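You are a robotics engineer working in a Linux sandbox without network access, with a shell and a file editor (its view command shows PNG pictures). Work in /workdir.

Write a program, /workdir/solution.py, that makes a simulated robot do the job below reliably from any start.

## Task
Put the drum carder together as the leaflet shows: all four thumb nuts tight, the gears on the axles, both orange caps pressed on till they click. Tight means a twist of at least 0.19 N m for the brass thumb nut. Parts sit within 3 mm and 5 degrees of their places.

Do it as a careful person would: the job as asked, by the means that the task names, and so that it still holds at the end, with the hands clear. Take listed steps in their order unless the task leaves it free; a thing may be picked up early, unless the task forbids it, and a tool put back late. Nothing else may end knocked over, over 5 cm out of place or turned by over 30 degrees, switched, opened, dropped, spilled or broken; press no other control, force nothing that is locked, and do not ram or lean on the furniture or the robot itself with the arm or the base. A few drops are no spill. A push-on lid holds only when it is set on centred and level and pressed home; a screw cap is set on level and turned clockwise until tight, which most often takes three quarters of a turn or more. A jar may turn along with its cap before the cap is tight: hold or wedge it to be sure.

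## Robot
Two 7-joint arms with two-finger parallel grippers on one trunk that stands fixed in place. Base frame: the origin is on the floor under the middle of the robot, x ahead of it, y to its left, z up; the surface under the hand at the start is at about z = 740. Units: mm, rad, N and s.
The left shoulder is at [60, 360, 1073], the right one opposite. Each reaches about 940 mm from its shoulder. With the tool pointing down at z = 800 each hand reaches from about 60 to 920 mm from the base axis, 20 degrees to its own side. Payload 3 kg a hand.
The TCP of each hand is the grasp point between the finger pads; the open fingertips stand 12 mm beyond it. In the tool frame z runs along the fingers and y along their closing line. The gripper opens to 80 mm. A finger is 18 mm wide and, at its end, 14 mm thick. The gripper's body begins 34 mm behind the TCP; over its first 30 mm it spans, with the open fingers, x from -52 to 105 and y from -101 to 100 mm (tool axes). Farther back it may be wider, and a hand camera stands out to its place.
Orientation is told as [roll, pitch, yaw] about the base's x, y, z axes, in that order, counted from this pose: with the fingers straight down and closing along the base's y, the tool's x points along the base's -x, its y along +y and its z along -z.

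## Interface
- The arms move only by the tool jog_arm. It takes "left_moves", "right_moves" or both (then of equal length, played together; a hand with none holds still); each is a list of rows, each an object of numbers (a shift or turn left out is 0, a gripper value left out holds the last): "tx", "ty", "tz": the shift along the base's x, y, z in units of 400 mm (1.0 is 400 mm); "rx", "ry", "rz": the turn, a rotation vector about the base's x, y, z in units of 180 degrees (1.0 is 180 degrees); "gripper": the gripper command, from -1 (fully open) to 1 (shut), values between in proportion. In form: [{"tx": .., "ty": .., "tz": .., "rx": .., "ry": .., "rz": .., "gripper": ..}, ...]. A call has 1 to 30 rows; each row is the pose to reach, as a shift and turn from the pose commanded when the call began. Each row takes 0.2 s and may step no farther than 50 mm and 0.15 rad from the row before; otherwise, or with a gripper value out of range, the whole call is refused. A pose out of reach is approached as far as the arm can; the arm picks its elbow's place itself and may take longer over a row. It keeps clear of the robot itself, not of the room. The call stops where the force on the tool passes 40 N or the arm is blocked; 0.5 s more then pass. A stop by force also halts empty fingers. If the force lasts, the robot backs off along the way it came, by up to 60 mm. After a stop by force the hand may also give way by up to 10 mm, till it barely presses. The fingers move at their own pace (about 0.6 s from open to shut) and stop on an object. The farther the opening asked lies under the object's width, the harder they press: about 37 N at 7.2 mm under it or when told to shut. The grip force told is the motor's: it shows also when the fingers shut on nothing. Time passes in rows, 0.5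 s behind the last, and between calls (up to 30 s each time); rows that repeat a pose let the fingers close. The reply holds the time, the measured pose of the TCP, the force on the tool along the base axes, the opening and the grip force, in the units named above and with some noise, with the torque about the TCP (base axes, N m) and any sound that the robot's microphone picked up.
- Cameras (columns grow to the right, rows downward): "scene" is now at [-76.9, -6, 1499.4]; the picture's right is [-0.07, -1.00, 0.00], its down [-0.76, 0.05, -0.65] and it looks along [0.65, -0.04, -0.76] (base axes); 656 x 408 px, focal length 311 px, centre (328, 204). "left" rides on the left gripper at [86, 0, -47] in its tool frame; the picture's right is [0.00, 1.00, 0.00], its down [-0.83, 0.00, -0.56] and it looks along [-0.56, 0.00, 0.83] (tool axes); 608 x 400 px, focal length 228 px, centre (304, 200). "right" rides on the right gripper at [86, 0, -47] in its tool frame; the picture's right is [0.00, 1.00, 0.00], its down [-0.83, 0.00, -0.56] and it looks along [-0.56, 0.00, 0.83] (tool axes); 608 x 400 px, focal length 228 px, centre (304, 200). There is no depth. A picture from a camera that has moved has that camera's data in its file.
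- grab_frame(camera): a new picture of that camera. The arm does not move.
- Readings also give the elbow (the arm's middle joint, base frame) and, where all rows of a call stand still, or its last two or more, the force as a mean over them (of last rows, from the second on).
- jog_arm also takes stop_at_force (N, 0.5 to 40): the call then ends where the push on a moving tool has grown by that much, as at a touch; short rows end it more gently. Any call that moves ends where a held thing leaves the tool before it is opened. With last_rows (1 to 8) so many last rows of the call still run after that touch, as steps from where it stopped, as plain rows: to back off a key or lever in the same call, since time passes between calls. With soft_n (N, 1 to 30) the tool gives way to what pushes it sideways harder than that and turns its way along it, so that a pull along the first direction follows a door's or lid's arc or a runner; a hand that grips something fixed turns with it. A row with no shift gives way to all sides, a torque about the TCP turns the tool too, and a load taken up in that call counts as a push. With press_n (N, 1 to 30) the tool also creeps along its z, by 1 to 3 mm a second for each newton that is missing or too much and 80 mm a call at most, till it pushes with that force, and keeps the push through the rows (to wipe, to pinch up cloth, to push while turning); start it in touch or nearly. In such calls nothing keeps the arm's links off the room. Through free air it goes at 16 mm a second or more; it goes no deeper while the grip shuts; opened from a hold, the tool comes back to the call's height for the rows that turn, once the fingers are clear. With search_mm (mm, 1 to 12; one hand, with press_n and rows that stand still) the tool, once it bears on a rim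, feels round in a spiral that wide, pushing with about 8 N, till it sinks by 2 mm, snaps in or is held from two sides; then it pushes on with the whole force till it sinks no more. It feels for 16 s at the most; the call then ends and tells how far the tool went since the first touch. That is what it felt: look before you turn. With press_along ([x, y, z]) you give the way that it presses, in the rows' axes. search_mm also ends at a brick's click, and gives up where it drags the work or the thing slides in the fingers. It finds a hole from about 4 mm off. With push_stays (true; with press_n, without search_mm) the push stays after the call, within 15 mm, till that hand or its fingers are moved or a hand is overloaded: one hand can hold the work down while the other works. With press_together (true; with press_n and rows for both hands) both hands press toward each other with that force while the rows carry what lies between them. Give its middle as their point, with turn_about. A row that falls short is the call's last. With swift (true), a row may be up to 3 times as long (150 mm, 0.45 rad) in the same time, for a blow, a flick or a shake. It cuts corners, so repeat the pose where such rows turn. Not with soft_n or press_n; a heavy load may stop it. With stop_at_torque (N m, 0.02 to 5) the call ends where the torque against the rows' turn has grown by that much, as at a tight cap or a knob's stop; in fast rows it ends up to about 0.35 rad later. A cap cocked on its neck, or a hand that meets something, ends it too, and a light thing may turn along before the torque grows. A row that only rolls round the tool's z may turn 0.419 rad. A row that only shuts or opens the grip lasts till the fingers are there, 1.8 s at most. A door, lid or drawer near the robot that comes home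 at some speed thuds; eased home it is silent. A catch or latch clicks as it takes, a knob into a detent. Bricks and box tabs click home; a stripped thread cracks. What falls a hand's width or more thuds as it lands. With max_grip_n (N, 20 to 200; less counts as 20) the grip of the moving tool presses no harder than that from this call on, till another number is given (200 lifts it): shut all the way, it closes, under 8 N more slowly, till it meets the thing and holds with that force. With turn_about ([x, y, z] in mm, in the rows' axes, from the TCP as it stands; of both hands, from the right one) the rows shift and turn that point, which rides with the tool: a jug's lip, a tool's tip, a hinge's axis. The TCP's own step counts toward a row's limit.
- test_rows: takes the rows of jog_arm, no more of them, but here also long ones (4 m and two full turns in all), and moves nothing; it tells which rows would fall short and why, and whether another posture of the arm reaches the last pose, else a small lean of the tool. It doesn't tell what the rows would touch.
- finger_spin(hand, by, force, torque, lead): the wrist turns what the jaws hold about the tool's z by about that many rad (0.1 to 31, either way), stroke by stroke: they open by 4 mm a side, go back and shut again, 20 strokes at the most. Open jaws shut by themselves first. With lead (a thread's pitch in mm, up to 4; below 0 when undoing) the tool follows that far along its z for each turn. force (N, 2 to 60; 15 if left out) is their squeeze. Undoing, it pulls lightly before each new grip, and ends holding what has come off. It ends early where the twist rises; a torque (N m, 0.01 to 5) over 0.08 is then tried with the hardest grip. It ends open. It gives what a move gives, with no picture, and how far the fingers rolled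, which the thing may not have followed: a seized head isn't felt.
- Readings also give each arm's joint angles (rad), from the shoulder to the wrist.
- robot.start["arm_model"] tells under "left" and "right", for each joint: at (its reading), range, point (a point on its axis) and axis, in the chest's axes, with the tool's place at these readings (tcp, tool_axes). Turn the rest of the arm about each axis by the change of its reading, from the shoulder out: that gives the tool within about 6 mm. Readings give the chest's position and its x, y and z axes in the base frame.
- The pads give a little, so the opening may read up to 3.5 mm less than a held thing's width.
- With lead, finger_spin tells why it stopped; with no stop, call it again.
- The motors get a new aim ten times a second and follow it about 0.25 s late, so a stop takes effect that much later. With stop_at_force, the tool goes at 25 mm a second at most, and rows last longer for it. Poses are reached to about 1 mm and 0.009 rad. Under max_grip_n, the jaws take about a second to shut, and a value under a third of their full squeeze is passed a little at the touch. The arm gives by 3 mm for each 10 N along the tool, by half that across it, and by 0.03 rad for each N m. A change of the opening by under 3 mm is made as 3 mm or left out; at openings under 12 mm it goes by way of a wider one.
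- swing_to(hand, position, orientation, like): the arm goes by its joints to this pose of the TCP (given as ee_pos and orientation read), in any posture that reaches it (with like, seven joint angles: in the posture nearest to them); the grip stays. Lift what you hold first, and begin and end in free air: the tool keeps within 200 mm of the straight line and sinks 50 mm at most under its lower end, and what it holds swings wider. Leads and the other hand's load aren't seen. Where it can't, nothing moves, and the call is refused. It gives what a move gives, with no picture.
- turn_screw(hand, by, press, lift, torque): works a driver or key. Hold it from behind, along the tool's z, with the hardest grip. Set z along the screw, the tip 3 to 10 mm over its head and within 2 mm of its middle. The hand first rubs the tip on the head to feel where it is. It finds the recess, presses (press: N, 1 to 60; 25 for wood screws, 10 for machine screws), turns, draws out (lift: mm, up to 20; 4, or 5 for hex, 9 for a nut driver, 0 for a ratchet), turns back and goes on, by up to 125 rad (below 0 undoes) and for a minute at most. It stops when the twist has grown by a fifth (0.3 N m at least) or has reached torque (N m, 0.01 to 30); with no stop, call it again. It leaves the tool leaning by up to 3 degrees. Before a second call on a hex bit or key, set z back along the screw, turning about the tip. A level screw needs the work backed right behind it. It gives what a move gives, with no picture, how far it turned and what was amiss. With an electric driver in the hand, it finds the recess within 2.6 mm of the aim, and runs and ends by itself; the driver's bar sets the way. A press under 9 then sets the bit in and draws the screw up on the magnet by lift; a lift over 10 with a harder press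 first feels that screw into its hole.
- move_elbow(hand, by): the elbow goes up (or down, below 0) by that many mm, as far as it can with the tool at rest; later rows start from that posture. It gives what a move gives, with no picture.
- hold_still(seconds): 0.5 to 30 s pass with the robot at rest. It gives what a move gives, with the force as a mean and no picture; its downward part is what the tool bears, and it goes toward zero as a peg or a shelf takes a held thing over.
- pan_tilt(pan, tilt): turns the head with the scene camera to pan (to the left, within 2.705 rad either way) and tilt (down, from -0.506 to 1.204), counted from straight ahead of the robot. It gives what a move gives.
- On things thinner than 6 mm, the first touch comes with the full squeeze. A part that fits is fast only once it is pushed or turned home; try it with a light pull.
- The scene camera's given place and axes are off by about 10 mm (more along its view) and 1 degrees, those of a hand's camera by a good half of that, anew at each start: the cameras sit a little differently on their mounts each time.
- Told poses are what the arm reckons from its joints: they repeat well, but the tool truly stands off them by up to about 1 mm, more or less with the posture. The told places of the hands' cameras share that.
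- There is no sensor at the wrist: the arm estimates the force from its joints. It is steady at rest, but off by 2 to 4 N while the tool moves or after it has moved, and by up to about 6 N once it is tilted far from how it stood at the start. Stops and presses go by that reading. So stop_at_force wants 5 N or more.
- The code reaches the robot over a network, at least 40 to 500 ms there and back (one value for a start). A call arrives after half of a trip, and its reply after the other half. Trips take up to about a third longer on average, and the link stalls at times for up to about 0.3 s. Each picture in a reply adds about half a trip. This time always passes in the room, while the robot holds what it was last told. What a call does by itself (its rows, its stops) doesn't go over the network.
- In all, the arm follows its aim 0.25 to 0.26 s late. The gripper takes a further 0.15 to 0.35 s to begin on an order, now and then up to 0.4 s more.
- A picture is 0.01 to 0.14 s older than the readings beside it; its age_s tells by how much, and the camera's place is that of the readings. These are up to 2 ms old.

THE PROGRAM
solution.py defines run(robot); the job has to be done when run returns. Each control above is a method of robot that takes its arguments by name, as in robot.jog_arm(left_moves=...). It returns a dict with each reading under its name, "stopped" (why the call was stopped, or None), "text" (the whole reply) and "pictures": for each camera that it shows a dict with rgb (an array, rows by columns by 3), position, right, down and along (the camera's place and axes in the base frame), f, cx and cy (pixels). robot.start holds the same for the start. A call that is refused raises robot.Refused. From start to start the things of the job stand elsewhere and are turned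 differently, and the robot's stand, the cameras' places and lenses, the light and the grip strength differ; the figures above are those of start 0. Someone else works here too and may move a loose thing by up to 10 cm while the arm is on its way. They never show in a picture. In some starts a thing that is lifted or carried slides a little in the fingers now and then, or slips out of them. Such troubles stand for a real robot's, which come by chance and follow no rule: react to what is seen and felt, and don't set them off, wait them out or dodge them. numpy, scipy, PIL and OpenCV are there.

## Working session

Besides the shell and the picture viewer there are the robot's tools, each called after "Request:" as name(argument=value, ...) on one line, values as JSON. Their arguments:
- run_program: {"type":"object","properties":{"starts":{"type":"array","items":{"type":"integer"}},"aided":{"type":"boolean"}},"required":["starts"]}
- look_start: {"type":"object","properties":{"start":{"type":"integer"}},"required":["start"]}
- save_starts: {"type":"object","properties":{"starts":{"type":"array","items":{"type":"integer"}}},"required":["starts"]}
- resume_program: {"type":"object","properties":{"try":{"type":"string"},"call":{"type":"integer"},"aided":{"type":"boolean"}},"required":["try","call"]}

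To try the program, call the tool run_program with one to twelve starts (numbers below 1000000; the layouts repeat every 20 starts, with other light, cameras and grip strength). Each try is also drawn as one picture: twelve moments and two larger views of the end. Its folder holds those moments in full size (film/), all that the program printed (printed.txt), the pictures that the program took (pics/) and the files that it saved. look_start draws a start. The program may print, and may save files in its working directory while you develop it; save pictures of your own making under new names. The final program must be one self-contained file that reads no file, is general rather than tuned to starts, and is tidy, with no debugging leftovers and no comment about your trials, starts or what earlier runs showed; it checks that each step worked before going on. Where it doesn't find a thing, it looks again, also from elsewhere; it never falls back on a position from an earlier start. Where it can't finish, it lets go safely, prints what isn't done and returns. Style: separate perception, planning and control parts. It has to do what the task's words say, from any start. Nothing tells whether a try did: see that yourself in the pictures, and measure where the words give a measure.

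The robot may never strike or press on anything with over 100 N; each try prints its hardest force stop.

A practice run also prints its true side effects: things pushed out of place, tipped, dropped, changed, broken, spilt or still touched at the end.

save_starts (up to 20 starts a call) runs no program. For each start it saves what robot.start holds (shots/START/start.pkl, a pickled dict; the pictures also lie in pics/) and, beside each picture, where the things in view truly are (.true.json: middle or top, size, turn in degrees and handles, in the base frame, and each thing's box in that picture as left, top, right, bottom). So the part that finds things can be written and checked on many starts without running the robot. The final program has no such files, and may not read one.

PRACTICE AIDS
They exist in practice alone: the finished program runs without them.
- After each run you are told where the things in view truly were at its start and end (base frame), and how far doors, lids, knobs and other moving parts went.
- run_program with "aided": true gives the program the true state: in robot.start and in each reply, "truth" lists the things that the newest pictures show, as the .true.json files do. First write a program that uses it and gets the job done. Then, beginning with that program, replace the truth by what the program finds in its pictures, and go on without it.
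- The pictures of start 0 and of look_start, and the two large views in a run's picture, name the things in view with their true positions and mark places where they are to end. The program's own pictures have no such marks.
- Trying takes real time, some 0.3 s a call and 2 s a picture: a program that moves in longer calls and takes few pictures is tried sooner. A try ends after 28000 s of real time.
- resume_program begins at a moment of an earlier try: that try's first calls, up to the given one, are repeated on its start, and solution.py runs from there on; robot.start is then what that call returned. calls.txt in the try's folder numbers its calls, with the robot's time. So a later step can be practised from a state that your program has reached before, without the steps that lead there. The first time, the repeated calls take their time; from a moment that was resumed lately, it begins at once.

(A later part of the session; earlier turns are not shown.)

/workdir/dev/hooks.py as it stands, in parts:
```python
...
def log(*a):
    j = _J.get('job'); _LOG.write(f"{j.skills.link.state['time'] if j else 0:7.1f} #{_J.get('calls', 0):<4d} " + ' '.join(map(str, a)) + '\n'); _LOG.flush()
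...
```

```bash
cd /workdir; cat > dev/lg.sh <<'EOF'
#!/bin/sh
# compact log view: lg.sh run from to [extra grep -v pattern]
sed -n "${2:-1},${3:-9999}p" runs/$1/log.txt | grep -v -E "carder True|stopped in row . \((left|right) hand\): it sank${4:+|$4}" | sed -e 's/np.float64//g' -e 's/  */ /g' -e 's/\[ /[/g' -e 's/ \]/]/g' | cut -c1-${W:-150}
EOF
chmod +x dev/lg.sh; wc -l runs/027*/log.txt; dev/lg.sh 027_start200 245 999 "in hand|follow" | head -150
```

```text
  448 runs/027_start200/log.txt
  330 runs/027_start201/log.txt
  103 runs/027_start202/log.txt
  367 runs/027_start203/log.txt
 1248 total
 661.8 #456 lined up [-0.1 0.2 11.2 -0.1 0.3 -0.2] F [1.2 -0.2 -1.1]
 662.9 #457 CAUGHT [-0.1 -0.1 9.4 -0.1 0.3 -0.2] F [1. 0. -1.4]
 667.0 #458 felt [1.7 -0.7 -0.5 0. 0. -0.1] F [-0.6 -0.5 0.6]
 667.0 #458 letting go [1.7 -0.7 -0.5 0. 0. -0.1] F [-0.6 -0.5 0.6]
 673.7 #466 trace 2 r0.89 [-76.6 -33.6 99.4 -0.2 -1.7 -50.] v 144
 673.7 #466 == thumb nut
 673.7 #466 SCREW (-76.0, -34.0, 93)
 758.7 #477 finger_spin 20.246 [-0.15, -0.14, -0.28] [636.0, -63.8, 877.3] 38.6
 760.4 #478 off by [1. 71.3] left [-0.22, 1.47, 1.49, 1.42, -1.46, 1.5, -3.64] [626.8, 0.91, 0.83]
 760.4 #478 !! SETBACK in go : the left hand fell short
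 762.6 #480 == thumb nut
 762.6 #480 SCREW (-76.0, -34.0, 93)
 764.0 #481 off by [23.7 0.1] left [-0.2, 1.5, 1.73, 1.38, -1.53, 1.72, -3.65] [635.41, 1.1, 2.07]
 765.4 #482 off by [552.7 82.8] left [-0.21, 1.5, 1.72, 1.4, -1.53, 1.72, -3.65] [332.16, 1.31, -0.12]
 770.9 #483 swing_to None [-0.25, 0.1, -0.28] [359.4, 395.2, 1119.6] 79.7
 844.8 #491 finger_spin 17.279 [-0.15, 0.11, -0.14] [636.1, -63.2, 877.0] 38.4
 876.1 #493 stopped: the twist at the wrist rose to the torque asked for
 876.1 #493 finger_spin 3.002 [-0.08, 0.2, -0.07] [635.8, -63.4, 877.0] 38.2
 881.6 #500 trace 2 r0.85 [-76. -34.3 93. 3.3 0.4 0.] v 153
 881.6 #500 MOUNTED thumb nut (-76.0, -34.0, 93)
 881.6 #500 == thumb nut
 881.6 #500 PLAN thumb nut right pick [136 -119 15] y114 l[-9 -4] o41 | put [76 35 108] y90 l[-10 0] short 0.0 bs None seat 
 892.5 #508 grip 24.7 err [0.5 0. 0.2 0.1 -0.2 -0.1]
 909.8 #521 lined up [0.5 0.4 11. 0. 0.2 0.1] F [0.5 -0.3 -0.7]
 910.9 #522 CAUGHT [0. 0.3 8.6 0. 0.2 0.1] F [0.4 -0.1 -0.6]
 915.1 #523 felt [1.9 -1.3 -0.7 0.3 0.4 0.1] F [0.2 1.3 -0.2]
 915.1 #523 letting go [1.9 -1.3 -0.7 0.3 0.4 0.1] F [0.2 1.3 -0.2]
 921.6 #531 trace 2 r0.85 [75.9 34.3 99.1 -0.2 -3.1 -89.9] v 163
 921.6 #531 == thumb nut
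 921.6 #531 SCREW (76.0, 34.0, 93)
 997.7 #539 finger_spin 18.797 [-0.15, 0.13, -0.13] [651.6, -231.2, 875.6] 39.8
 999.1 #540 off by [0.5 95.1] right [-1.77, -1.51, 1.58, 1.89, 1.5, 1.54, 2.08] [516.89, 0.69, -1.81]
 999.1 #540 !! SETBACK in go : the right hand fell short
 1001.4 #542 == thumb nut
 1001.4 #542 SCREW (76.0, 34.0, 93)
 1002.5 #543 off by [44.4 155.3] right [-1.78, -1.54, 1.47, 1.88, 1.5, 1.66, 2.07] [553.98, 0.85, -0.81]
 1004.6 #545 off by [44.8 155.3] right [-1.86, -1.71, 1.22, 1.83, 1.6, 1.95, 2.07] [564.3, 0.98, -0.81]
 1010.2 #546 swing_to None [-0.06, 0.13, 0.07] [689.9, -252.1, 989.9] 39.8
 1083.7 #554 finger_spin 18.85 [-0.05, 0.18, -0.15] [652.4, -229.7, 876.8] 38.4
 1086.2 #556 off by [0.7 155.] right [1.37, 1.48, -1.54, 1.89, 1.5, 1.53, 2.08] [518.17, 0.7, -0.77]
 1086.2 #556 !! SETBACK in go : the right hand fell short
 1088.5 #558 == thumb nut
 1088.5 #558 SCREW (76.0, 34.0, 93)
 1089.6 #559 !! SETBACK in act : jog_arm was refused: row 1 steps farther than a row can; nothing moved
 1089.6 #559 == thumb nut
 1089.6 #559 SCREW (76.0, 34.0, 93)
 1090.8 #560 off by [45.3 124.9] right [1.36, 1.5, -1.65, 1.88, 1.48, 1.64, 2.08] [480.36, 0.74, -1.27]
 1092.8 #562 off by [44.5 124.9] right [1.32, 1.53, -1.81, 1.83, 1.47, 1.81, 2.08] [492.23, 0.89, -1.27]
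 1099.7 #563 swing_to None [-0.06, 0.11, -0.17] [608.8, -226.5, 990.1] 38.4
 1132.7 #571 stopped: the twist at the wrist rose to the torque asked for
 1132.7 #571 finger_spin 1.606 [0.06, 0.3, -0.06] [650.9, -227.2, 876.5] 38.4
 1137.7 #578 trace 2 r0.88 [75.8 34.7 92.1 2.7 -2.6 -0.] v 175
 1137.7 #578 MOUNTED thumb nut (76.0, 34.0, 93)
 1137.7 #578 == thumb nut
 1137.7 #578 PLAN thumb nut left pick [-55 -286 10] y85 l[-8 1] o41 | put [-243 -190 15] y10 l[-3 15] short 0.0 bs None SPARE 
 1153.4 #587 !! SETBACK in go : stopped in row 11 (left hand): the force on the tool changed by as much as was asked; the commanded pose now lies on t
 1156.7 #590 == thumb nut
 1156.7 #590 PLAN thumb nut right pick [-55 -287 9] y-93 l[5 -3] o41 | put [-244 -190 15] y170 l[2 10] short 0.0 bs None SPARE 
 1171.0 #598 search thumb nut True cpu 1
 1179.3 #600 !! SETBACK in go : stopped in row 6 (right hand): the force on the tool changed by as much as was asked; the commanded pose now lies on t
 1182.6 #603 == thumb nut
 1182.6 #603 PLAN thumb nut right pick [-57 -287 8] y90 l[0 0] o41 | put [-211 -250 15] y-180 l[0 -10] short 0.0 bs None SPARE 
 1185.2 #604 off by [41.9 29.4] right [-0.18, 0.87, 1.12, 2.25, -1.44, 1.07, -3.64] [462.94, 0.47, 1.21]
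 1186.2 #605 off by [173.3 0.1] right [-0.33, 1.14, 1.32, 2.26, -1.59, 1.35, -3.65] [431.72, 0.85, 1.92]
 1187.0 #606 off by [177.8 29.4] right [-0.32, 1.13, 1.32, 2.26, -1.59, 1.35, -3.65] [475.99, 0.87, 1.2]
 1194.3 #607 swing_to None [0.06, 0.11, -0.18] [410.5, 61.7, 989.8] 41.0
 1203.3 #615 grip 24.7 err [-1. -0.2 -0.3 -0.1 0.2 0.1]
 1219.8 #628 lined up [-0.8 -0.3 12.1 -0.2 0.2 -0.3] F [1.2 -1. -0.3]
 1221.8 #629 letting go [-0.2 -0. -1. -0.2 0.2 -0.3] F [1.7 0.3 -0.7]
 1228.6 #637 == thumb nut
 1228.6 #637 PLAN thumb nut right pick [-212 -249 15] y173 l[0 0] o41 | put [-76 34 108] y150 l[0 0] short 0.0 bs None seat 
 1241.3 #645 grip 24.7 err [-0.7 -0.4 -0.2 -0. 0.1 0.]
 1255.9 #657 lined up [-0.2 -0.1 10.6 -0. -0.1 -0.2] F [-0.1 -1.6 -1.4]
 1257.3 #658 CAUGHT [-0.2 0.3 8.1 -0. -0.1 -0.2] F [0.1 -0.9 -2.3]
 1262.1 #659 felt [1.6 -1. -1.4 0.2 0.2 -0.2] F [1.9 0.2 0.4]
 1262.1 #659 letting go [1.6 -1. -1.4 0.2 0.2 -0.2] F [1.9 0.2 0.4]
 1268.5 #667 trace 2 r0.90 [-76.9 34.1 99.6 -0.3 -1.4 -30.2] v 201
 1268.5 #667 == thumb nut
 1268.5 #667 SCREW (-76.0, 34.0, 93)
 1345.2 #675 finger_spin 18.326 [-0.04, 0.33, -0.03] [701.5, -85.5, 875.9] 38.8
 1415.1 #677 finger_spin 18.326 [-0.09, 0.21, -0.21] [701.7, -85.7, 872.8] 38.8
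 1448.8 #679 stopped: the twist at the wrist rose to the torque asked for
 1448.8 #679 finger_spin 4.049 [-0.17, 0.1, -0.11] [702.1, -86.1, 873.5] 38.4
 1454.0 #686 trace 2 r0.88 [-76.4 33.7 92.2 2.9 0.9 0.] v 207
 1454.0 #686 MOUNTED thumb nut (-76.0, 34.0, 93)
 1454.0 #686 == thumb nut
 1454.0 #686 PLAN thumb nut right pick [-130 -285 12] y-81 l[8 1] o34 | put [-244 -250 18] y170 l[1 5] short 0.0 bs None SPARE 
 1469.9 #695 grip 24.5 err [0.1 0.4 0.3 0.1 0.1 0.3]
 1480.3 #703 placing ('[-242 -251 20] y168 l[0 1]', (0.0), None)
 1491.1 #712 lined up [0.3 -0.4 10.8 0.2 -0.1 0.2] F [0.9 0.2 -1.2]
 1493.7 #713 letting go [0.1 -0. -1.6 0.2 0. 0.2] F [-0.1 -0.9 1.9]
 1500.3 #721 == thumb nut
 1500.3 #721 PLAN thumb nut right pick [-245 -249 15] y163 l[0 0] o41 | put [76 -34 108] y120 l[0 0] short 0.0 bs None seat 
 1509.7 #729 grip 25.0 err [0.1 -0.3 -1.1 0.1 -0. 0.4]
 1522.6 #741 lined up [0.1 0.1 11.6 0. -0.2 0.1] F [0.2 -1.2 -1.6]
 1523.6 #742 CAUGHT [0.1 -0. 9.3 -0.1 -0.1 0.1] F [0.1 -1.2 -0.9]
 1528.3 #743 felt [-0. -2.2 -0.2 -0.1 -0.2 0.1] F [0.7 -2.5 0.3]
 1528.3 #743 letting go [-0. -2.2 -0.2 -0.1 -0.2 0.1] F [0.7 -2.5 0.3]
 1535.0 #751 trace 2 r0.92 [76.2 -33.9 99.6 -1.1 1.1 120.] v 229
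 1535.0 #751 == thumb nut
 1535.0 #751 SCREW (76.0, -34.0, 93)
 1611.9 #759 finger_spin 18.326 [0.04, 0.19, -0.08] [587.9, -207.2, 876.4] 39.6
 1682.9 #761 finger_spin 18.326 [0.01, 0.12, -0.2] [588.1, -207.1, 873.8] 38.6
 1749.5 #763 finger_spin 15.184 [-0.07, 0.2, -0.13] [586.8, -207.5, 875.1] 39.1
 1815.7 #765 finger_spin 15.184 [0.03, 0.17, -0.14] [586.6, -207.3, 875.1] 39.1
 1882.3 #767 finger_spin 15.184 [-0.06, 0.25, -0.11] [586.7, -207.6, 874.9] 38.9
 1889.2 #770 !! SETBACK in screw_down : the nut does not come tight
 1889.2 #770 == thumb nut
 1889.2 #770 SCREW (76.0, -34.0, 93)
 1928.6 #778 stopped: the twist at the wrist rose to the torque asked for
 1928.6 #778 finger_spin 1.902 [0.07, 0.14, -0.09] [587.8, -207.5, 876.9] 39.3
 1934.6 #785 trace 2 r0.89 [75.9 -34.1 92.6 1.3 -1.8 0.] v 238
 1934.6 #785 MOUNTED thumb nut (76.0, -34.0, 93)
 1934.6 #785 == crank gear
 1934.6 #785 PLAN crank gear left pick [172 -199 53] y-91 l[30 12] o63 | put [18 -60 59] y-90 l[30 0] short 0.0 bs 0 seat 
 1959.5 #796 grip 42.2 err [0.1 0.1 -0.6 -0.4 -0.2 -0.2]
 1966.0 #804 !! SETBACK in travel : the left hand has no safe way
 1966.0 #804 placing ('[18 -60 58] y-90 l[30 0]', (0.0), (18.0, -59, 56.5))
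 1972.1 #808 !! SETBACK in travel : the left hand has no safe way
 1972.1 #808 placing ('[18 -60 58] y-90 l[30 0]', (0.0), (18.0, -59, 56.5))
 1977.8 #812 !! SETBACK in travel : the left hand has no safe way
 1977.8 #812 placing ('[18 -60 58] y-90 l[30 0]', (0.0), (18.0, -59, 56.5))
 1982.6 #816 !! SETBACK in travel : the left hand has no safe way
 1982.6 #816 placing ('[171 -199 54] y-93 l[30 11]', (0.0), None)
 1989.0 #820 !! SETBACK in travel : the left hand has no safe way
 1989.0 #820 placing ('[171 -199 54] y-93 l[30 11]', (0.0), None)
 1993.0 #824 !! SETBACK in travel : the left hand has no safe way
 1993.0 #824 placing ('[171 -199 54] y-93 l[30 11]', (0.0), None)
 1997.0 #828 !! SETBACK in travel : the left hand has no safe way
 1997.0 #828 placing ('[171 -199 54] y-93 l[30 11]', (0.0), None)
 1997.0 #828 !! SETBACK in carry_out : the crank gear can't be put down
 2014.0 #835 END
```

```bash
cd /workdir; sed -n '474,480p;537,541p;673,680p;757,768p' runs/027_start200/calls.txt | cut -c1-420
```

```text
474 689.5 s jog_arm
475 689.6 s grab_frame
476 692.5 s jog_arm
477 758.7 s finger_spin
478 760.4 s jog_arm
479 761.4 s jog_arm
480 762.6 s jog_arm
537 928.8 s grab_frame
538 931.7 s jog_arm
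539 997.7 s finger_spin
540 999.1 s jog_arm
541 1000.1 s jog_arm
673 1277.5 s grab_frame
674 1280.4 s jog_arm
675 1345.2 s finger_spin
676 1349.8 s jog_arm
677 1415.1 s finger_spin
678 1419.7 s jog_arm
679 1448.8 s finger_spin
680 1449.8 s jog_arm
757 1542.1 s grab_frame
758 1545.0 s jog_arm
759 1611.9 s finger_spin
760 1616.5 s jog_arm
761 1682.9 s finger_spin
762 1687.5 s jog_arm
763 1749.5 s finger_spin
764 1754.1 s jog_arm
765 1815.7 s finger_spin
766 1820.3 s jog_arm
767 1882.3 s finger_spin
768 1886.9 s jog_arm
```

```bash
cd /workdir; dev/lg.sh 027_start201 1 999 "in hand|follow|lined up|== |trace|grip " | head -190
```

```text
 26.4 #17 calibrate True [-1.4 -1. -9.1] [-0.4 -0.2 0.7] cpu 3
 55.9 #34 calibrate True [-2. 4.7 7.7] [0.2 -0. -0.6] cpu 2
 55.9 #34 search feed chute True cpu 20
 55.9 #34 search thumb nut True cpu 11
 55.9 #34 stock True cpu 36 [650.9 -25. 747.8 -0. -0. -108.2] []
 55.9 #34 PLAN thumb nut left pick [66 -141 15] y-56 l[-8 -5] o34 | put [175 -99 15] y-80 l[-10 -2] short 0.0 bs None SPARE 
 112.4 #51 !! SETBACK in travel : the left hand has no safe way
 112.4 #51 placing ('[175 -99 15] y-80 l[-10 -2]', (0.0), None)
 132.8 #61 letting go [0.4 0.1 -0.4 -0.1 0. -0.2] F [-0.1 0.2 4.1]
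 140.6 #69 PLAN thumb nut left pick [175 -100 15] y-81 l[0 0] o41 | put [210 -130 15] y20 l[0 0] short 0.0 bs None SPARE 
 171.4 #92 letting go [0.3 0.6 -0.4 -0.1 0. 0.1] F [2. -0.7 1.2]
 179.5 #100 PLAN thumb nut left pick [20 -151 15] y88 l[-10 0] o41 | put [-69 -160 15] y10 l[-2 10] short 0.0 bs None SPARE 
 213.1 #123 letting go [-0.4 -0.2 -0.8 0.1 -0. 0.1] F [0.4 0.6 -0.6]
 220.8 #131 PLAN side wall left pick [-268 -8 57] y90 l[-5 0] o30 | put [0 -34 55] y0 l[0 5] short 0.0 bs None seat 
 254.0 #155 CAUGHT [1. -0.9 84. 0.1 -0. -0.1] F [1. -3.5 -0.7]
 264.9 #156 felt [1.5 -0.5 4.8 0.9 1. 0.] F [0.5 0.1 -2.1]
 266.3 #157 letting go [1.6 -0.4 2.2 0.9 1. 0.] F [0.7 1. 0.3]
 273.9 #165 MOUNTED side wall (0, -34.0, 31)
 273.9 #165 PLAN side wall left pick [-222 -8 57] y90 l[-5 0] o30 | put [0 34 55] y0 l[0 5] short 0.0 bs None seat 
 308.9 #190 CAUGHT [0.5 0.2 83.1 -0.2 -0.3 0.2] F [-0.2 0.4 -0.6]
 317.8 #191 felt [-0.4 -0.7 3. 0.6 2.5 0.1] F [-0.1 0. -1.2]
 317.8 #191 letting go [-0.4 -0.7 3. 0.6 2.5 0.1] F [-0.1 0. -1.2]
 325.3 #199 MOUNTED side wall (0, 34.0, 31)
 325.3 #199 PLAN feed chute left pick [-270 -198 41] y-0 l[0 0] o66 | put [-110 0 42] y-0 l[0 0] short 0.0 bs None seat 
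 358.4 #223 letting go [-0.1 -0.2 1.1 -0. 0.2 0.1] F [1.8 -0.3 0.2]
 366.1 #231 MOUNTED feed chute (-102.0, 0, 0)
 366.1 #231 PLAN small drum left pick [262 -149 32] y-90 l[0 0] o56 | put [-51 0 60] y-90 l[0 0] short 0.0 bs None seat 
 386.7 #244 !! SETBACK in travel : the left hand has no safe way
 386.7 #244 placing ('[-51 0 59] y-90 l[0 0]', (0.0), (-51.0, 0, 56.5))
 403.4 #256 letting go [-0.4 0.4 0.5 0. 0. 0.] F [0.1 0.1 1.6]
 411.4 #264 MOUNTED small drum (-51.0, 0, 56.5)
 411.4 #264 PLAN large drum right pick [232 35 77] y180 l[0 0] o66 | put [18 0 85] y-180 l[0 0] short 0.0 bs None seat 
 425.5 #271 search large drum False cpu 2
 429.4 #273 search large drum False cpu 4
 449.1 #285 placing ('[18 0 84] y180 l[0 0]', (0.0), (18.0, 0, 56.5))
 455.1 #291 placing ('[19 0 84] y180 l[0 2]', (0.0), (18.0, 0, 56.5))
 461.0 #297 placing ('[16 0 84] y180 l[0 -5]', (0.0), (18.0, 0, 56.5))
 467.1 #303 placing ('[232 34 78] y180 l[0 0]', (0.0), None)
 485.1 #317 letting go [0.8 0.2 -0.8 0.1 0. 0.] F [-1.1 0.3 -2.6]
 493.0 #325 PLAN large drum right pick [232 33 77] y179 l[2 0] o66 | put [18 0 84] y180 l[0 0] short 0.0 bs None seat 
 512.9 #341 placing ('[19 0 86] y-180 l[0 4]', (0.0), (18.0, 0, 56.5))
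 524.8 #351 CAUGHT [0.3 -0. 52.4 -0.1 0.2 0.2] F [0.1 -0.3 -1.6]
 531.8 #352 felt [-0. 2.7 13.3 1.1 -0.3 -0.3] F [0. 0.1 -1.5]
 533.1 #353 CAUGHT [0. 2.6 13.3 1.1 -0.3 -0.1] F [-0.4 -0.4 -1.6]
 538.6 #354 felt [-0.5 0.2 1.2 0.5 -0.7 -0.1] F [-1.7 -0.7 1.5]
 538.6 #354 letting go [-0.5 0.2 1.2 0.5 -0.7 -0.1] F [-1.7 -0.7 1.5]
 546.2 #362 MOUNTED large drum (18.0, 0, 56.5)
 546.2 #362 PLAN bearing rail left pick [-177 -89 19] y90 l[5 0] o30 | put [-81 -34 75] y0 l[0 -5] short 2.0 bs None seat 
 558.5 #368 search bearing rail False cpu 3
 558.5 #368 !! SETBACK in take : the bearing rail is not where it was
 558.5 #368 FIND AGAIN bearing rail [698.1 145.4 761.2]
 573.9 #376 search bearing rail True cpu 5
 573.9 #376 found [-176.7 -7.4 13.7 -0.1 -0. -90.] cpu 5
 573.9 #376 PLAN bearing rail left pick [-177 -85 20] y-90 l[0 0] o30 | put [78 -34 75] y-0 l[0 0] short 0.0 bs None seat 
 615.1 #400 CAUGHT [-0.2 -0.1 38. -0.2 0.2 -0.1] F [1.3 -0.5 1.9]
 623.1 #401 felt [3.4 -0.7 -1.3 0.2 0.2 0.2] F [0.5 0.4 1.]
 623.1 #401 letting go [3.4 -0.7 -1.3 0.2 0.2 0.2] F [0.5 0.4 1.]
 630.9 #409 MOUNTED bearing rail (0, -34.0, 69)
 630.9 #409 PLAN bearing rail left pick [-137 -93 21] y-90 l[35 0] o30 | put [-84 34 77] y-180 l[0 -35] short 0.0 bs None seat 
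 671.1 #434 CAUGHT [0.1 1.1 39.3 0.2 -0.1 -0.1] F [0.4 -0.6 2.1]
 676.1 #435 felt [1.3 -0.8 22.1 0.2 -0.6 0.1] F [-0.1 -0.5 1.7]
 677.4 #436 CAUGHT [1.1 -0.7 21.6 0.2 -0.6 0.2] F [0.6 -0.4 0.8]
 684.9 #437 felt [0.6 -1.1 1.1 0.9 -0.5 1.2] F [3.5 -0.6 1.8]
 684.9 #437 letting go [0.6 -1.1 1.1 0.9 -0.5 1.2] F [3.5 -0.6 1.8]
 692.8 #445 MOUNTED bearing rail (0, 34.0, 69)
 692.8 #445 PLAN drum guard left pick [-186 -235 18] y-90 l[0 0] o30 | put [-76 -36 87] y-90 l[0 0] short 4.0 bs None seat 
 733.4 #469 letting go [-0. -0.4 3.8 0. -0.1 -0.2] F [0.6 -1.5 -1.2]
 741.1 #477 MOUNTED drum guard (-76.0, 0, 81)
 741.1 #477 PLAN brush bar right pick [-118 -235 18] y90 l[0 0] o30 | put [76 -36 87] y90 l[0 0] short 4.0 bs None seat 
 784.9 #503 letting go [-0.2 0. 4.1 0.4 0. -0.] F [-0.5 -1.8 2.4]
 793.0 #511 MOUNTED brush bar (76.0, 0, 81)
 793.0 #511 PLAN thumb nut right pick [-70 -160 15] y-65 l[0 0] o41 | put [-76 -34 108] y170 l[0 0] short 0.0 bs None seat 
 829.4 #535 letting go [0.1 -0.3 -0.7 -0.2 -0.2 -0.] F [-1.5 0.5 3.3]
 837.0 #543 SCREW (-76.0, -34.0, 93)
 912.0 #551 finger_spin 19.722 [0.49, -0.32, 0.13] [634.7, 39.0, 877.2] 40.0
 914.2 #552 off by [0.5 94.5] right [1.5, 1.56, -1.59, 1.48, 1.56, 1.59, 2.07] [610.89, 0.87, -1.96]
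 914.2 #552 !! SETBACK in go : the right hand fell short
 916.7 #554 SCREW (-76.0, -34.0, 93)
 918.0 #555 off by [57.4 0.5] right [1.49, 1.52, -1.67, 1.46, 1.53, 1.68, 2.07] [625.39, 1.1, -3.62]
 919.4 #556 !! SETBACK in act : jog_arm was refused: row 1 steps farther than a row can; nothing moved
 919.4 #556 SCREW (-76.0, -34.0, 93)
 921.2 #557 off by [29.1 0.1] right [1.47, 1.56, -1.78, 1.44, 1.59, 1.78, 2.08] [625.39, 1.1, -3.63]
 922.2 #558 !! SETBACK in act : jog_arm was refused: row 1 steps farther than a row can; nothing moved
 922.2 #558 SCREW (-76.0, -34.0, 93)
 923.6 #559 off by [9.7 0.5] right [1.47, 1.51, -1.76, 1.43, 1.53, 1.78, 2.07] [624.7, 1.1, -3.63]
 924.6 #560 !! SETBACK in act : jog_arm was refused: row 1 steps farther than a row can; nothing moved
 924.6 #560 SCREW (-76.0, -34.0, 93)
 926.2 #561 !! SETBACK in act : jog_arm was refused: row 1 steps farther than a row can; nothing moved
 926.2 #561 SCREW (-76.0, -34.0, 93)
 927.9 #562 !! SETBACK in act : jog_arm was refused: row 1 steps farther than a row can; nothing moved
 927.9 #562 SCREW (-76.0, -34.0, 93)
 929.5 #563 !! SETBACK in act : jog_arm was refused: row 1 steps farther than a row can; nothing moved
 929.5 #563 SCREW (-76.0, -34.0, 93)
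 931.1 #564 !! SETBACK in act : jog_arm was refused: row 1 steps farther than a row can; nothing moved
 931.1 #564 SCREW (-76.0, -34.0, 93)
 932.6 #565 !! SETBACK in act : jog_arm was refused: row 1 steps farther than a row can; nothing moved
 932.6 #565 SCREW (-76.0, -34.0, 93)
 934.2 #566 !! SETBACK in act : jog_arm was refused: row 1 steps farther than a row can; nothing moved
 934.2 #566 SCREW (-76.0, -34.0, 93)
 936.0 #567 !! SETBACK in act : jog_arm was refused: row 1 steps farther than a row can; nothing moved
 936.0 #567 SCREW (-76.0, -34.0, 93)
 937.5 #568 !! SETBACK in act : jog_arm was refused: row 1 steps farther than a row can; nothing moved
 937.5 #568 SCREW (-76.0, -34.0, 93)
 939.0 #569 !! SETBACK in act : jog_arm was refused: row 1 steps farther than a row can; nothing moved
 939.0 #569 SCREW (-76.0, -34.0, 93)
 940.6 #570 !! SETBACK in act : jog_arm was refused: row 1 steps farther than a row can; nothing moved
 940.6 #570 SCREW (-76.0, -34.0, 93)
 942.2 #571 !! SETBACK in act : jog_arm was refused: row 1 steps farther than a row can; nothing moved
 942.2 #571 SCREW (-76.0, -34.0, 93)
 943.8 #572 !! SETBACK in act : jog_arm was refused: row 1 steps farther than a row can; nothing moved
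 943.8 #572 SCREW (-76.0, -34.0, 93)
 945.3 #573 !! SETBACK in act : jog_arm was refused: row 1 steps farther than a row can; nothing moved
 945.3 #573 SCREW (-76.0, -34.0, 93)
 946.8 #574 !! SETBACK in act : jog_arm was refused: row 1 steps farther than a row can; nothing moved
 946.8 #574 SCREW (-76.0, -34.0, 93)
 948.4 #575 !! SETBACK in act : jog_arm was refused: row 1 steps farther than a row can; nothing moved
 948.4 #575 SCREW (-76.0, -34.0, 93)
 949.9 #576 !! SETBACK in act : jog_arm was refused: row 1 steps farther than a row can; nothing moved
 949.9 #576 SCREW (-76.0, -34.0, 93)
 951.6 #577 !! SETBACK in act : jog_arm was refused: row 1 steps farther than a row can; nothing moved
 951.6 #577 SCREW (-76.0, -34.0, 93)
 953.2 #578 !! SETBACK in act : jog_arm was refused: row 1 steps farther than a row can; nothing moved
 953.2 #578 SCREW (-76.0, -34.0, 93)
 954.8 #579 !! SETBACK in act : jog_arm was refused: row 1 steps farther than a row can; nothing moved
 956.0 #580 !! SETBACK in act : jog_arm was refused: row 1 steps farther than a row can; nothing moved
 956.0 #580 END
```

```bash
cd /workdir; dev/lg.sh 027_start202 1 999 "lined up|== " | tail -62; echo ------; dev/lg.sh 027_start203 1 999 "in hand|follow|lined up|== |trace|grip |letting go|MOUNTED" | head -130
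```

```text
 153.2 #88 FIND AGAIN side wall [676.9 181.2 865.3]
 183.5 #96 search side wall False cpu 6
 236.6 #131 search side wall False cpu 16
 236.6 #131 !! SETBACK in find_again : a side wall is not found
 236.6 #131 FIND AGAIN side wall [676.9 181.2 865.3]
 264.3 #139 search side wall False cpu 6
 308.2 #167 off by [10.3 7.1] left [2.86, -1.01, -1.61, 1.87, -1.04, 1.54, -0.17] [540.38, 1.11, -0.61]
 313.4 #168 swing_to None [-0.09, -0.19, -0.03] [430.1, -89.4, 989.9] 79.9
 322.0 #175 search side wall False cpu 17
 322.0 #175 !! SETBACK in find_again : a side wall is not found
 322.0 #175 FIND AGAIN side wall [676.9 181.2 865.3]
 351.0 #183 search side wall False cpu 6
 403.3 #218 search side wall False cpu 16
 403.3 #218 !! SETBACK in find_again : a side wall is not found
 403.3 #218 FIND AGAIN side wall [676.9 181.2 865.3]
 431.0 #226 search side wall False cpu 5
 483.3 #261 search side wall True cpu 17
 483.3 #261 found [-296.9 5. 17.1 -73.5 -62.4 62.5] cpu 24
 483.3 #261 PLAN side wall left pick [-222 -7 59] y90 l[-5 0] o30 | put [0 -34 55] y-0 l[0 5] short 0.0 bs None seat 
 504.5 #265 follow [-0.7 -0.6 -1.1 -0. 0.2 -0.1] r0.78 v 121
 506.0 #267 follow [-0.1 -0.1 -0.3 0.1 0.1 -0.1] r0.77 v 122
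 510.5 #269 grip 14.1 err [-0.3 0. 0.2 0.1 0.1 0.1]
 510.5 #270 in hand [-0.4 1.3 -0.2] s0.91 54 1 v 123
 520.0 #278 in hand [-0.1 -0.2 -0.1] s0.89 110 1 v 125
 521.4 #280 in hand [-0.1 -0.2 -0.1] s0.90 165 1 v 126
 531.9 #285 CAUGHT [-0.5 -0.2 20.7 -0. 0.2 0.] F [-0.4 3.1 -1.9]
 551.5 #286 felt [-1.2 -3. 0.6 -0. 0.4 0.6] F [-6.6 4.6 7.7]
 551.5 #286 letting go [-1.2 -3. 0.6 -0. 0.4 0.6] F [-6.6 4.6 7.7]
 557.4 #289 off by [4.8 0.5] left [0.86, 0.64, -0.13, 1.7, -0.0, 0.84, -1.13] [588.34, 0.86, -1.07]
 558.7 #291 off by [4.6 0.5] left [0.82, 0.74, -0.13, 1.48, 0.0, 0.96, -1.16] [629.38, 0.97, -1.11]
 560.2 #293 off by [4.2 0.4] left [0.88, 0.5, -0.12, 1.88, -0.04, 0.79, -1.08] [548.43, 0.81, -1.04]
 560.2 #294 trace 2 r0.90 [-0.1 -33.5 32. 0.3 0.1 -0.] v 129
 560.2 #294 MOUNTED side wall (0, -34.0, 31)
 560.2 #294 planner cpu 0 False
 560.2 #294 planner cpu 0 False
 560.2 #294 !! SETBACK in relay : no way is found to take the side wall
 560.2 #294 planner cpu 0 False
 560.2 #294 planner cpu 0 False
 560.2 #294 !! SETBACK in relay : no way is found to take the side wall
 560.2 #294 planner cpu 0 False
 560.2 #294 planner cpu 0 False
 560.2 #294 !! SETBACK in relay : no way is found to take the side wall
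 560.2 #294 planner cpu 0 False
 560.2 #294 planner cpu 0 False
 560.2 #294 !! SETBACK in relay : no way is found to take the side wall
 560.2 #294 planner cpu 0 False
 560.2 #294 planner cpu 0 False
 560.2 #294 !! SETBACK in relay : no way is found to take the side wall
 560.2 #294 planner cpu 0 False
 560.2 #294 planner cpu 0 False
 560.2 #294 !! SETBACK in relay : no way is found to take the side wall
 560.2 #294 planner cpu 0 False
 560.2 #294 planner cpu 0 False
 560.2 #294 !! SETBACK in relay : no way is found to take the side wall
 560.2 #294 planner cpu 0 False
 560.2 #294 planner cpu 0 False
 560.2 #294 !! SETBACK in relay : no way is found to take the side wall
 560.2 #294 planner cpu 0 False
 560.2 #294 planner cpu 0 False
 560.2 #294 !! SETBACK in relay : no way is found to take the side wall
 573.1 #296 off by [4.5 0.4] left [0.3, -0.88, -0.34, 2.67, -0.27, 1.33, 0.14] [332.14, 1.31, -0.12]
 573.1 #296 END
------
 25.1 #17 calibrate True [2.2 -2. 0.5] [1. 0.1 0.5] cpu 3
 52.8 #34 calibrate True [4.5 0.9 -5.2] [0.4 0.3 0.2] cpu 2
 52.8 #34 search feed chute True cpu 23
 52.8 #34 search thumb nut True cpu 9
 52.8 #34 stock True cpu 36 [650.7 74.3 746.7 0. -0. -108.3] []
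 52.8 #34 PLAN side wall left pick [-269 -7 57] y90 l[-5 0] o30 | put [0 -34 55] y-0 l[0 5] short 0.0 bs None seat 
 111.6 #56 CAUGHT [0.5 -0.9 95.4 -0.1 0.2 0.1] F [0.5 -1.8 -2.2]
 122.8 #57 felt [1.3 -0.7 15.2 -0.1 1.4 0.4] F [-1.9 -0.8 -2.]
 124.3 #58 CAUGHT [1. -0.9 10. -0.1 1.6 0.3] F [-0.7 -0.3 -1.]
 132.0 #59 felt [2.6 -1.8 1.6 0.6 1.6 -0.] F [0.8 -0.6 -1.9]
 139.2 #67 PLAN side wall left pick [-223 -7 58] y90 l[-5 0] o30 | put [0 34 55] y-0 l[0 5] short 0.0 bs None seat 
 171.5 #92 CAUGHT [-0.6 0.5 102.6 0.2 0.1 0.3] F [0.6 -1.1 0.6]
 182.2 #93 felt [0.6 -0.5 22.8 0.3 0.7 0.3] F [-0.9 -1. 0.2]
 193.8 #102 PLAN feed chute left pick [-271 -199 42] y0 l[0 0] o66 | put [-110 0 42] y-0 l[0 0] short 0.0 bs None seat 
 223.4 #126 CAUGHT [0.1 -0.2 12.2 -0. -0. 0.] F [0.7 -0.4 -0.8]
 241.5 #127 felt [0.3 -6.2 0.4 0.1 -0.1 1.3] F [-3.5 -2.4 8.3]
 244.5 #129 off by [6. 0.5] left [0.04, 0.66, 0.28, 1.84, -0.27, 0.67, -1.38] [556.85, 0.66, -1.56]
 245.8 #130 off by [5.8 0.5] left [0.03, 0.6, 0.3, 1.85, -0.25, 0.72, -1.39] [555.04, 0.72, -1.56]
 247.4 #132 off by [6.2 0.5] left [0.05, 0.7, 0.3, 1.64, -0.25, 0.84, -1.4] [599.9, 0.83, -1.56]
 253.1 #138 PLAN feed chute left pick [-88 -8 61] y3 l[2 -5] o66 | put [-110 0 42] y0 l[0 -5] short 0.0 bs None seat 
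 256.7 #142 search feed chute False cpu 3
 261.3 #144 search feed chute False cpu 4
 285.9 #161 CAUGHT [-0.2 0.3 12.1 -0.1 0.3 -0.1] F [0.7 -1.1 0.8]
 289.2 #162 felt [0.4 -0.3 1. 0.2 0.3 -0.1] F [-0.1 -0.9 0.4]
 296.6 #170 PLAN small drum left pick [262 -149 32] y90 l[0 0] o56 | put [-51 0 60] y90 l[0 0] short 0.0 bs None seat 
 338.7 #203 PLAN large drum right pick [231 36 78] y-180 l[0 0] o66 | put [18 0 84] y-180 l[0 0] short 0.0 bs None seat 
 350.2 #211 search large drum True cpu 3
 356.7 #212 stopped: stopped in row 10 (right hand): the force on the tool passed its limit at 40 N (the readings are from after the stop); the comman
 356.7 #212 !! SETBACK in go : stopped in row 10 (right hand): the force on the tool passed its limit at 40 N (the readings are from after the stop); 
 360.2 #215 off by [4.1 0.4] right [0.88, 1.04, -0.47, 1.17, -0.17, 1.7, -0.74] [678.59, 1.78, -0.63]
 360.2 #215 PLAN large drum left pick [227 34 77] y-1 l[1 -10] o66 | put [18 0 84] y0 l[0 0] short 0.0 bs None seat 
 380.1 #228 !! SETBACK in travel : the left hand has no safe way
 380.1 #228 placing ('[17 0 85] y0 l[0 -3]', (0.0), (18.0, 0, 56.5))
 385.8 #233 placing ('[20 0 85] y-0 l[0 2]', (0.0), (18.0, 0, 56.5))
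 408.6 #251 PLAN bearing rail left pick [-178 -89 20] y90 l[5 0] o30 | put [-81 -34 75] y-0 l[0 -5] short 2.0 bs None seat 
 417.2 #256 search bearing rail False cpu 3
 417.2 #256 !! SETBACK in take : the bearing rail is not where it was
 417.2 #256 FIND AGAIN bearing rail [699.4 245.8 760.4]
 431.9 #264 search bearing rail True cpu 5
 431.9 #264 found [-178.1 -7.9 14.4 -0. 0. -90.] cpu 5
 431.9 #264 PLAN bearing rail left pick [-138 70 23] y90 l[0 0] o30 | put [78 -34 78] y-0 l[0 0] short 0.0 bs None seat 
 466.8 #288 CAUGHT [-0. 0.4 39.1 0.2 -0.3 0.2] F [-1.5 0.3 0.5]
 473.2 #289 felt [2.1 -1.2 -0.5 0.2 -0.3 -0.2] F [-0.2 0.3 2.7]
 480.2 #297 PLAN bearing rail left pick [-178 73 20] y90 l[-5 0] o30 | put [-81 34 75] y-180 l[0 -5] short 2.0 bs None seat 
 514.4 #322 CAUGHT [0.1 0.1 21.6 -0.2 0.1 0.3] F [-0.8 -1.5 -1.5]
 519.3 #323 felt [1.4 -0.7 1.2 -0.1 -0.4 0.1] F [-0.2 -1. 0.6]
 527.0 #331 PLAN bearing rail right pick [87 38 98] y-176 l[-3 -1] o30 | put [78 34 76] y180 l[-3 -1] short 0.0 bs None seat HOME
 547.7 #345 force right [-6.6, -6.8, 16.4]
 547.7 #345 off by [7.9 0.6] right [1.0, 0.85, -0.61, 1.57, 0.58, 0.96, -1.13] [612.48, 0.86, -0.82]
 556.0 #354 PLAN drum guard left pick [-187 -163 18] y90 l[0 0] o30 | put [-76 36 87] y90 l[0 0] short 4.0 bs None seat 
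 587.8 #377 CAUGHT [0.4 0.6 7.7 0. -0.3 0.1] F [-0.2 0.9 5.3]
 591.4 #378 felt [1.6 0. 1.5 0.5 0.2 0.1] F [0.6 -2.3 0.8]
 598.6 #386 PLAN brush bar left pick [-119 -163 18] y90 l[0 0] o30 | put [76 36 87] y90 l[0 0] short 4.0 bs None seat 
 635.3 #417 PLAN thumb nut right pick [-15 -177 15] y126 l[0 0] o41 | put [76 -34 108] y-110 l[0 0] short 0.0 bs None seat 
 669.3 #441 CAUGHT [-0. -0. 10. -0.2 -0.7 -0.1] F [0.1 -1.1 0.7]
 674.4 #442 felt [2.4 1.2 0.7 0.3 0.3 -0.1] F [-0.6 -1.2 2.4]
 681.3 #450 SCREW (76.0, -34.0, 93)
 762.2 #460 finger_spin 18.326 [0.14, -0.12, -0.18] [592.9, -1.2, 875.9] 39.9
 830.7 #462 finger_spin 18.326 [0.13, 0.0, -0.05] [592.5, -1.1, 874.9] 38.6
 865.1 #464 stopped: the twist at the wrist rose to the torque asked for
 865.1 #464 finger_spin 4.014 [0.01, -0.07, -0.05] [592.3, -0.6, 875.5] 38.6
 870.8 #471 PLAN thumb nut right pick [-48 -232 15] y176 l[0 0] o41 | put [76 34 108] y-170 l[0 0] short 0.0 bs None seat 
 890.2 #480 !! SETBACK in go : stopped in row 8 (right hand): the force on the tool changed by as much as was asked; the commanded pose now lies on th
 893.6 #483 PLAN thumb nut right pick [-47 -233 15] y-33 l[0 0] o41 | put [76 34 108] y-170 l[0 0] short 0.0 bs None seat 
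 923.8 #505 CAUGHT [-0.3 -0.3 7.5 -0.2 0.9 -0.2] F [-0.6 -0.1 0.1]
 927.5 #506 felt [-1.7 -0.2 -2.4 -0.3 1.1 -0.2] F [-0.2 -0.2 1.6]
 934.8 #514 SCREW (76.0, 34.0, 93)
 1014.4 #524 finger_spin 18.5 [0.21, -0.03, -0.05] [657.8, -18.3, 876.5] 39.6
 1088.0 #526 finger_spin 18.5 [0.23, -0.05, -0.05] [658.1, -18.9, 877.6] 59.4
 1147.2 #528 stopped: the twist at the wrist rose to the torque asked for
 1147.2 #528 finger_spin 6.999 [0.1, -0.19, -0.03] [663.2, -19.0, 876.7] 39.6
 1152.9 #535 PLAN thumb nut left pick [145 -142 15] y87 l[0 0] o41 | put [-76 -34 108] y-70 l[0 0] short 0.0 bs None seat 
 1185.3 #558 CAUGHT [0.1 0.4 10.2 -0. 0.2 -0.] F [0. -0.9 -2.1]
 1190.6 #559 felt [1.9 -2.5 -0.1 -0.2 -0. 0.] F [0.8 -1.6 1.5]
 1197.8 #567 SCREW (-76.0, -34.0, 93)
 1273.9 #575 finger_spin 17.802 [0.32, 0.1, 0.0] [631.0, 142.9, 876.1] 38.9
 1341.8 #577 finger_spin 17.802 [0.19, -0.09, -0.01] [630.5, 143.3, 872.8] 38.9
 1374.5 #579 stopped: it turns too hard, or the strokes slip, at about 0.28 N m
 1374.5 #579 finger_spin 2.601 [0.04, -0.13, 0.01] [630.2, 143.0, 874.3] 38.9
 1436.2 #581 finger_spin 14.835 [0.15, -0.15, -0.04] [629.0, 143.5, 875.8] 38.6
 1508.9 #583 finger_spin 8.43 [0.22, -0.17, 0.08] [628.0, 143.0, 875.5] 38.3
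 1515.1 #586 !! SETBACK in screw_down : the nut does not come tight
 1515.1 #586 SCREW (-76.0, -34.0, 93)
 1576.9 #594 stopped: the twist at the wrist rose to the torque asked for
 1576.9 #594 finger_spin 7.365 [0.05, -0.2, 0.1] [627.8, 143.4, 881.3] 38.9
 1582.5 #601 PLAN thumb nut left pick [-159 -271 15] y105 l[-10 -3] o41 | put [-77 35 108] y130 l[-8 -6] short 0.0 bs None seat 
 1619.1 #630 SCREW (-76.0, 34.0, 93)
 1694.5 #638 finger_spin 17.802 [0.24, -0.29, -0.03] [694.6, 129.4, 875.1] 38.9
 1761.8 #640 finger_spin 17.802 [0.24, 0.1, 0.08] [694.4, 129.9, 872.6] 38.9
 1794.4 #642 stopped: the twist at the wrist rose to the torque asked for
 1794.4 #642 finger_spin 3.683 [0.27, -0.18, -0.04] [694.0, 129.7, 873.9] 38.3
 1800.1 #649 PLAN crank gear right pick [172 -199 54] y-92 l[30 11] o63 | put [18 -60 59] y-90 l[30 0] short 0.0 bs 0 seat 
 1834.5 #668 !! SETBACK in travel : the right hand has no safe way
 1834.5 #668 placing ('[18 -60 59] y-90 l[30 0]', (0.0), (18.0, -59, 56.5))
 1840.5 #672 !! SETBACK in travel : the right hand has no safe way
 1840.5 #672 placing ('[18 -60 59] y-90 l[30 0]', (0.0), (18.0, -59, 56.5))
 1846.7 #676 !! SETBACK in travel : the right hand has no safe way
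 1846.7 #676 placing ('[18 -60 59] y-90 l[30 0]', (0.0), (18.0, -59, 56.5))
 1852.9 #680 !! SETBACK in travel : the right hand has no safe way
 1852.9 #680 placing ('[171 -199 55] y-93 l[30 11]', (0.0), None)
 1859.8 #684 !! SETBACK in travel : the right hand has no safe way
 1859.8 #684 placing ('[171 -199 55] y-93 l[30 11]', (0.0), None)
 1864.5 #688 !! SETBACK in travel : the right hand has no safe way
 1864.5 #688 placing ('[171 -199 55] y-93 l[30 11]', (0.0), None)
 1870.1 #692 !! SETBACK in travel : the right hand has no safe way
 1870.1 #692 placing ('[171 -199 55] y-93 l[30 11]', (0.0), None)
 1870.1 #692 !! SETBACK in carry_out : the crank gear can't be put down
 1886.7 #698 END
```

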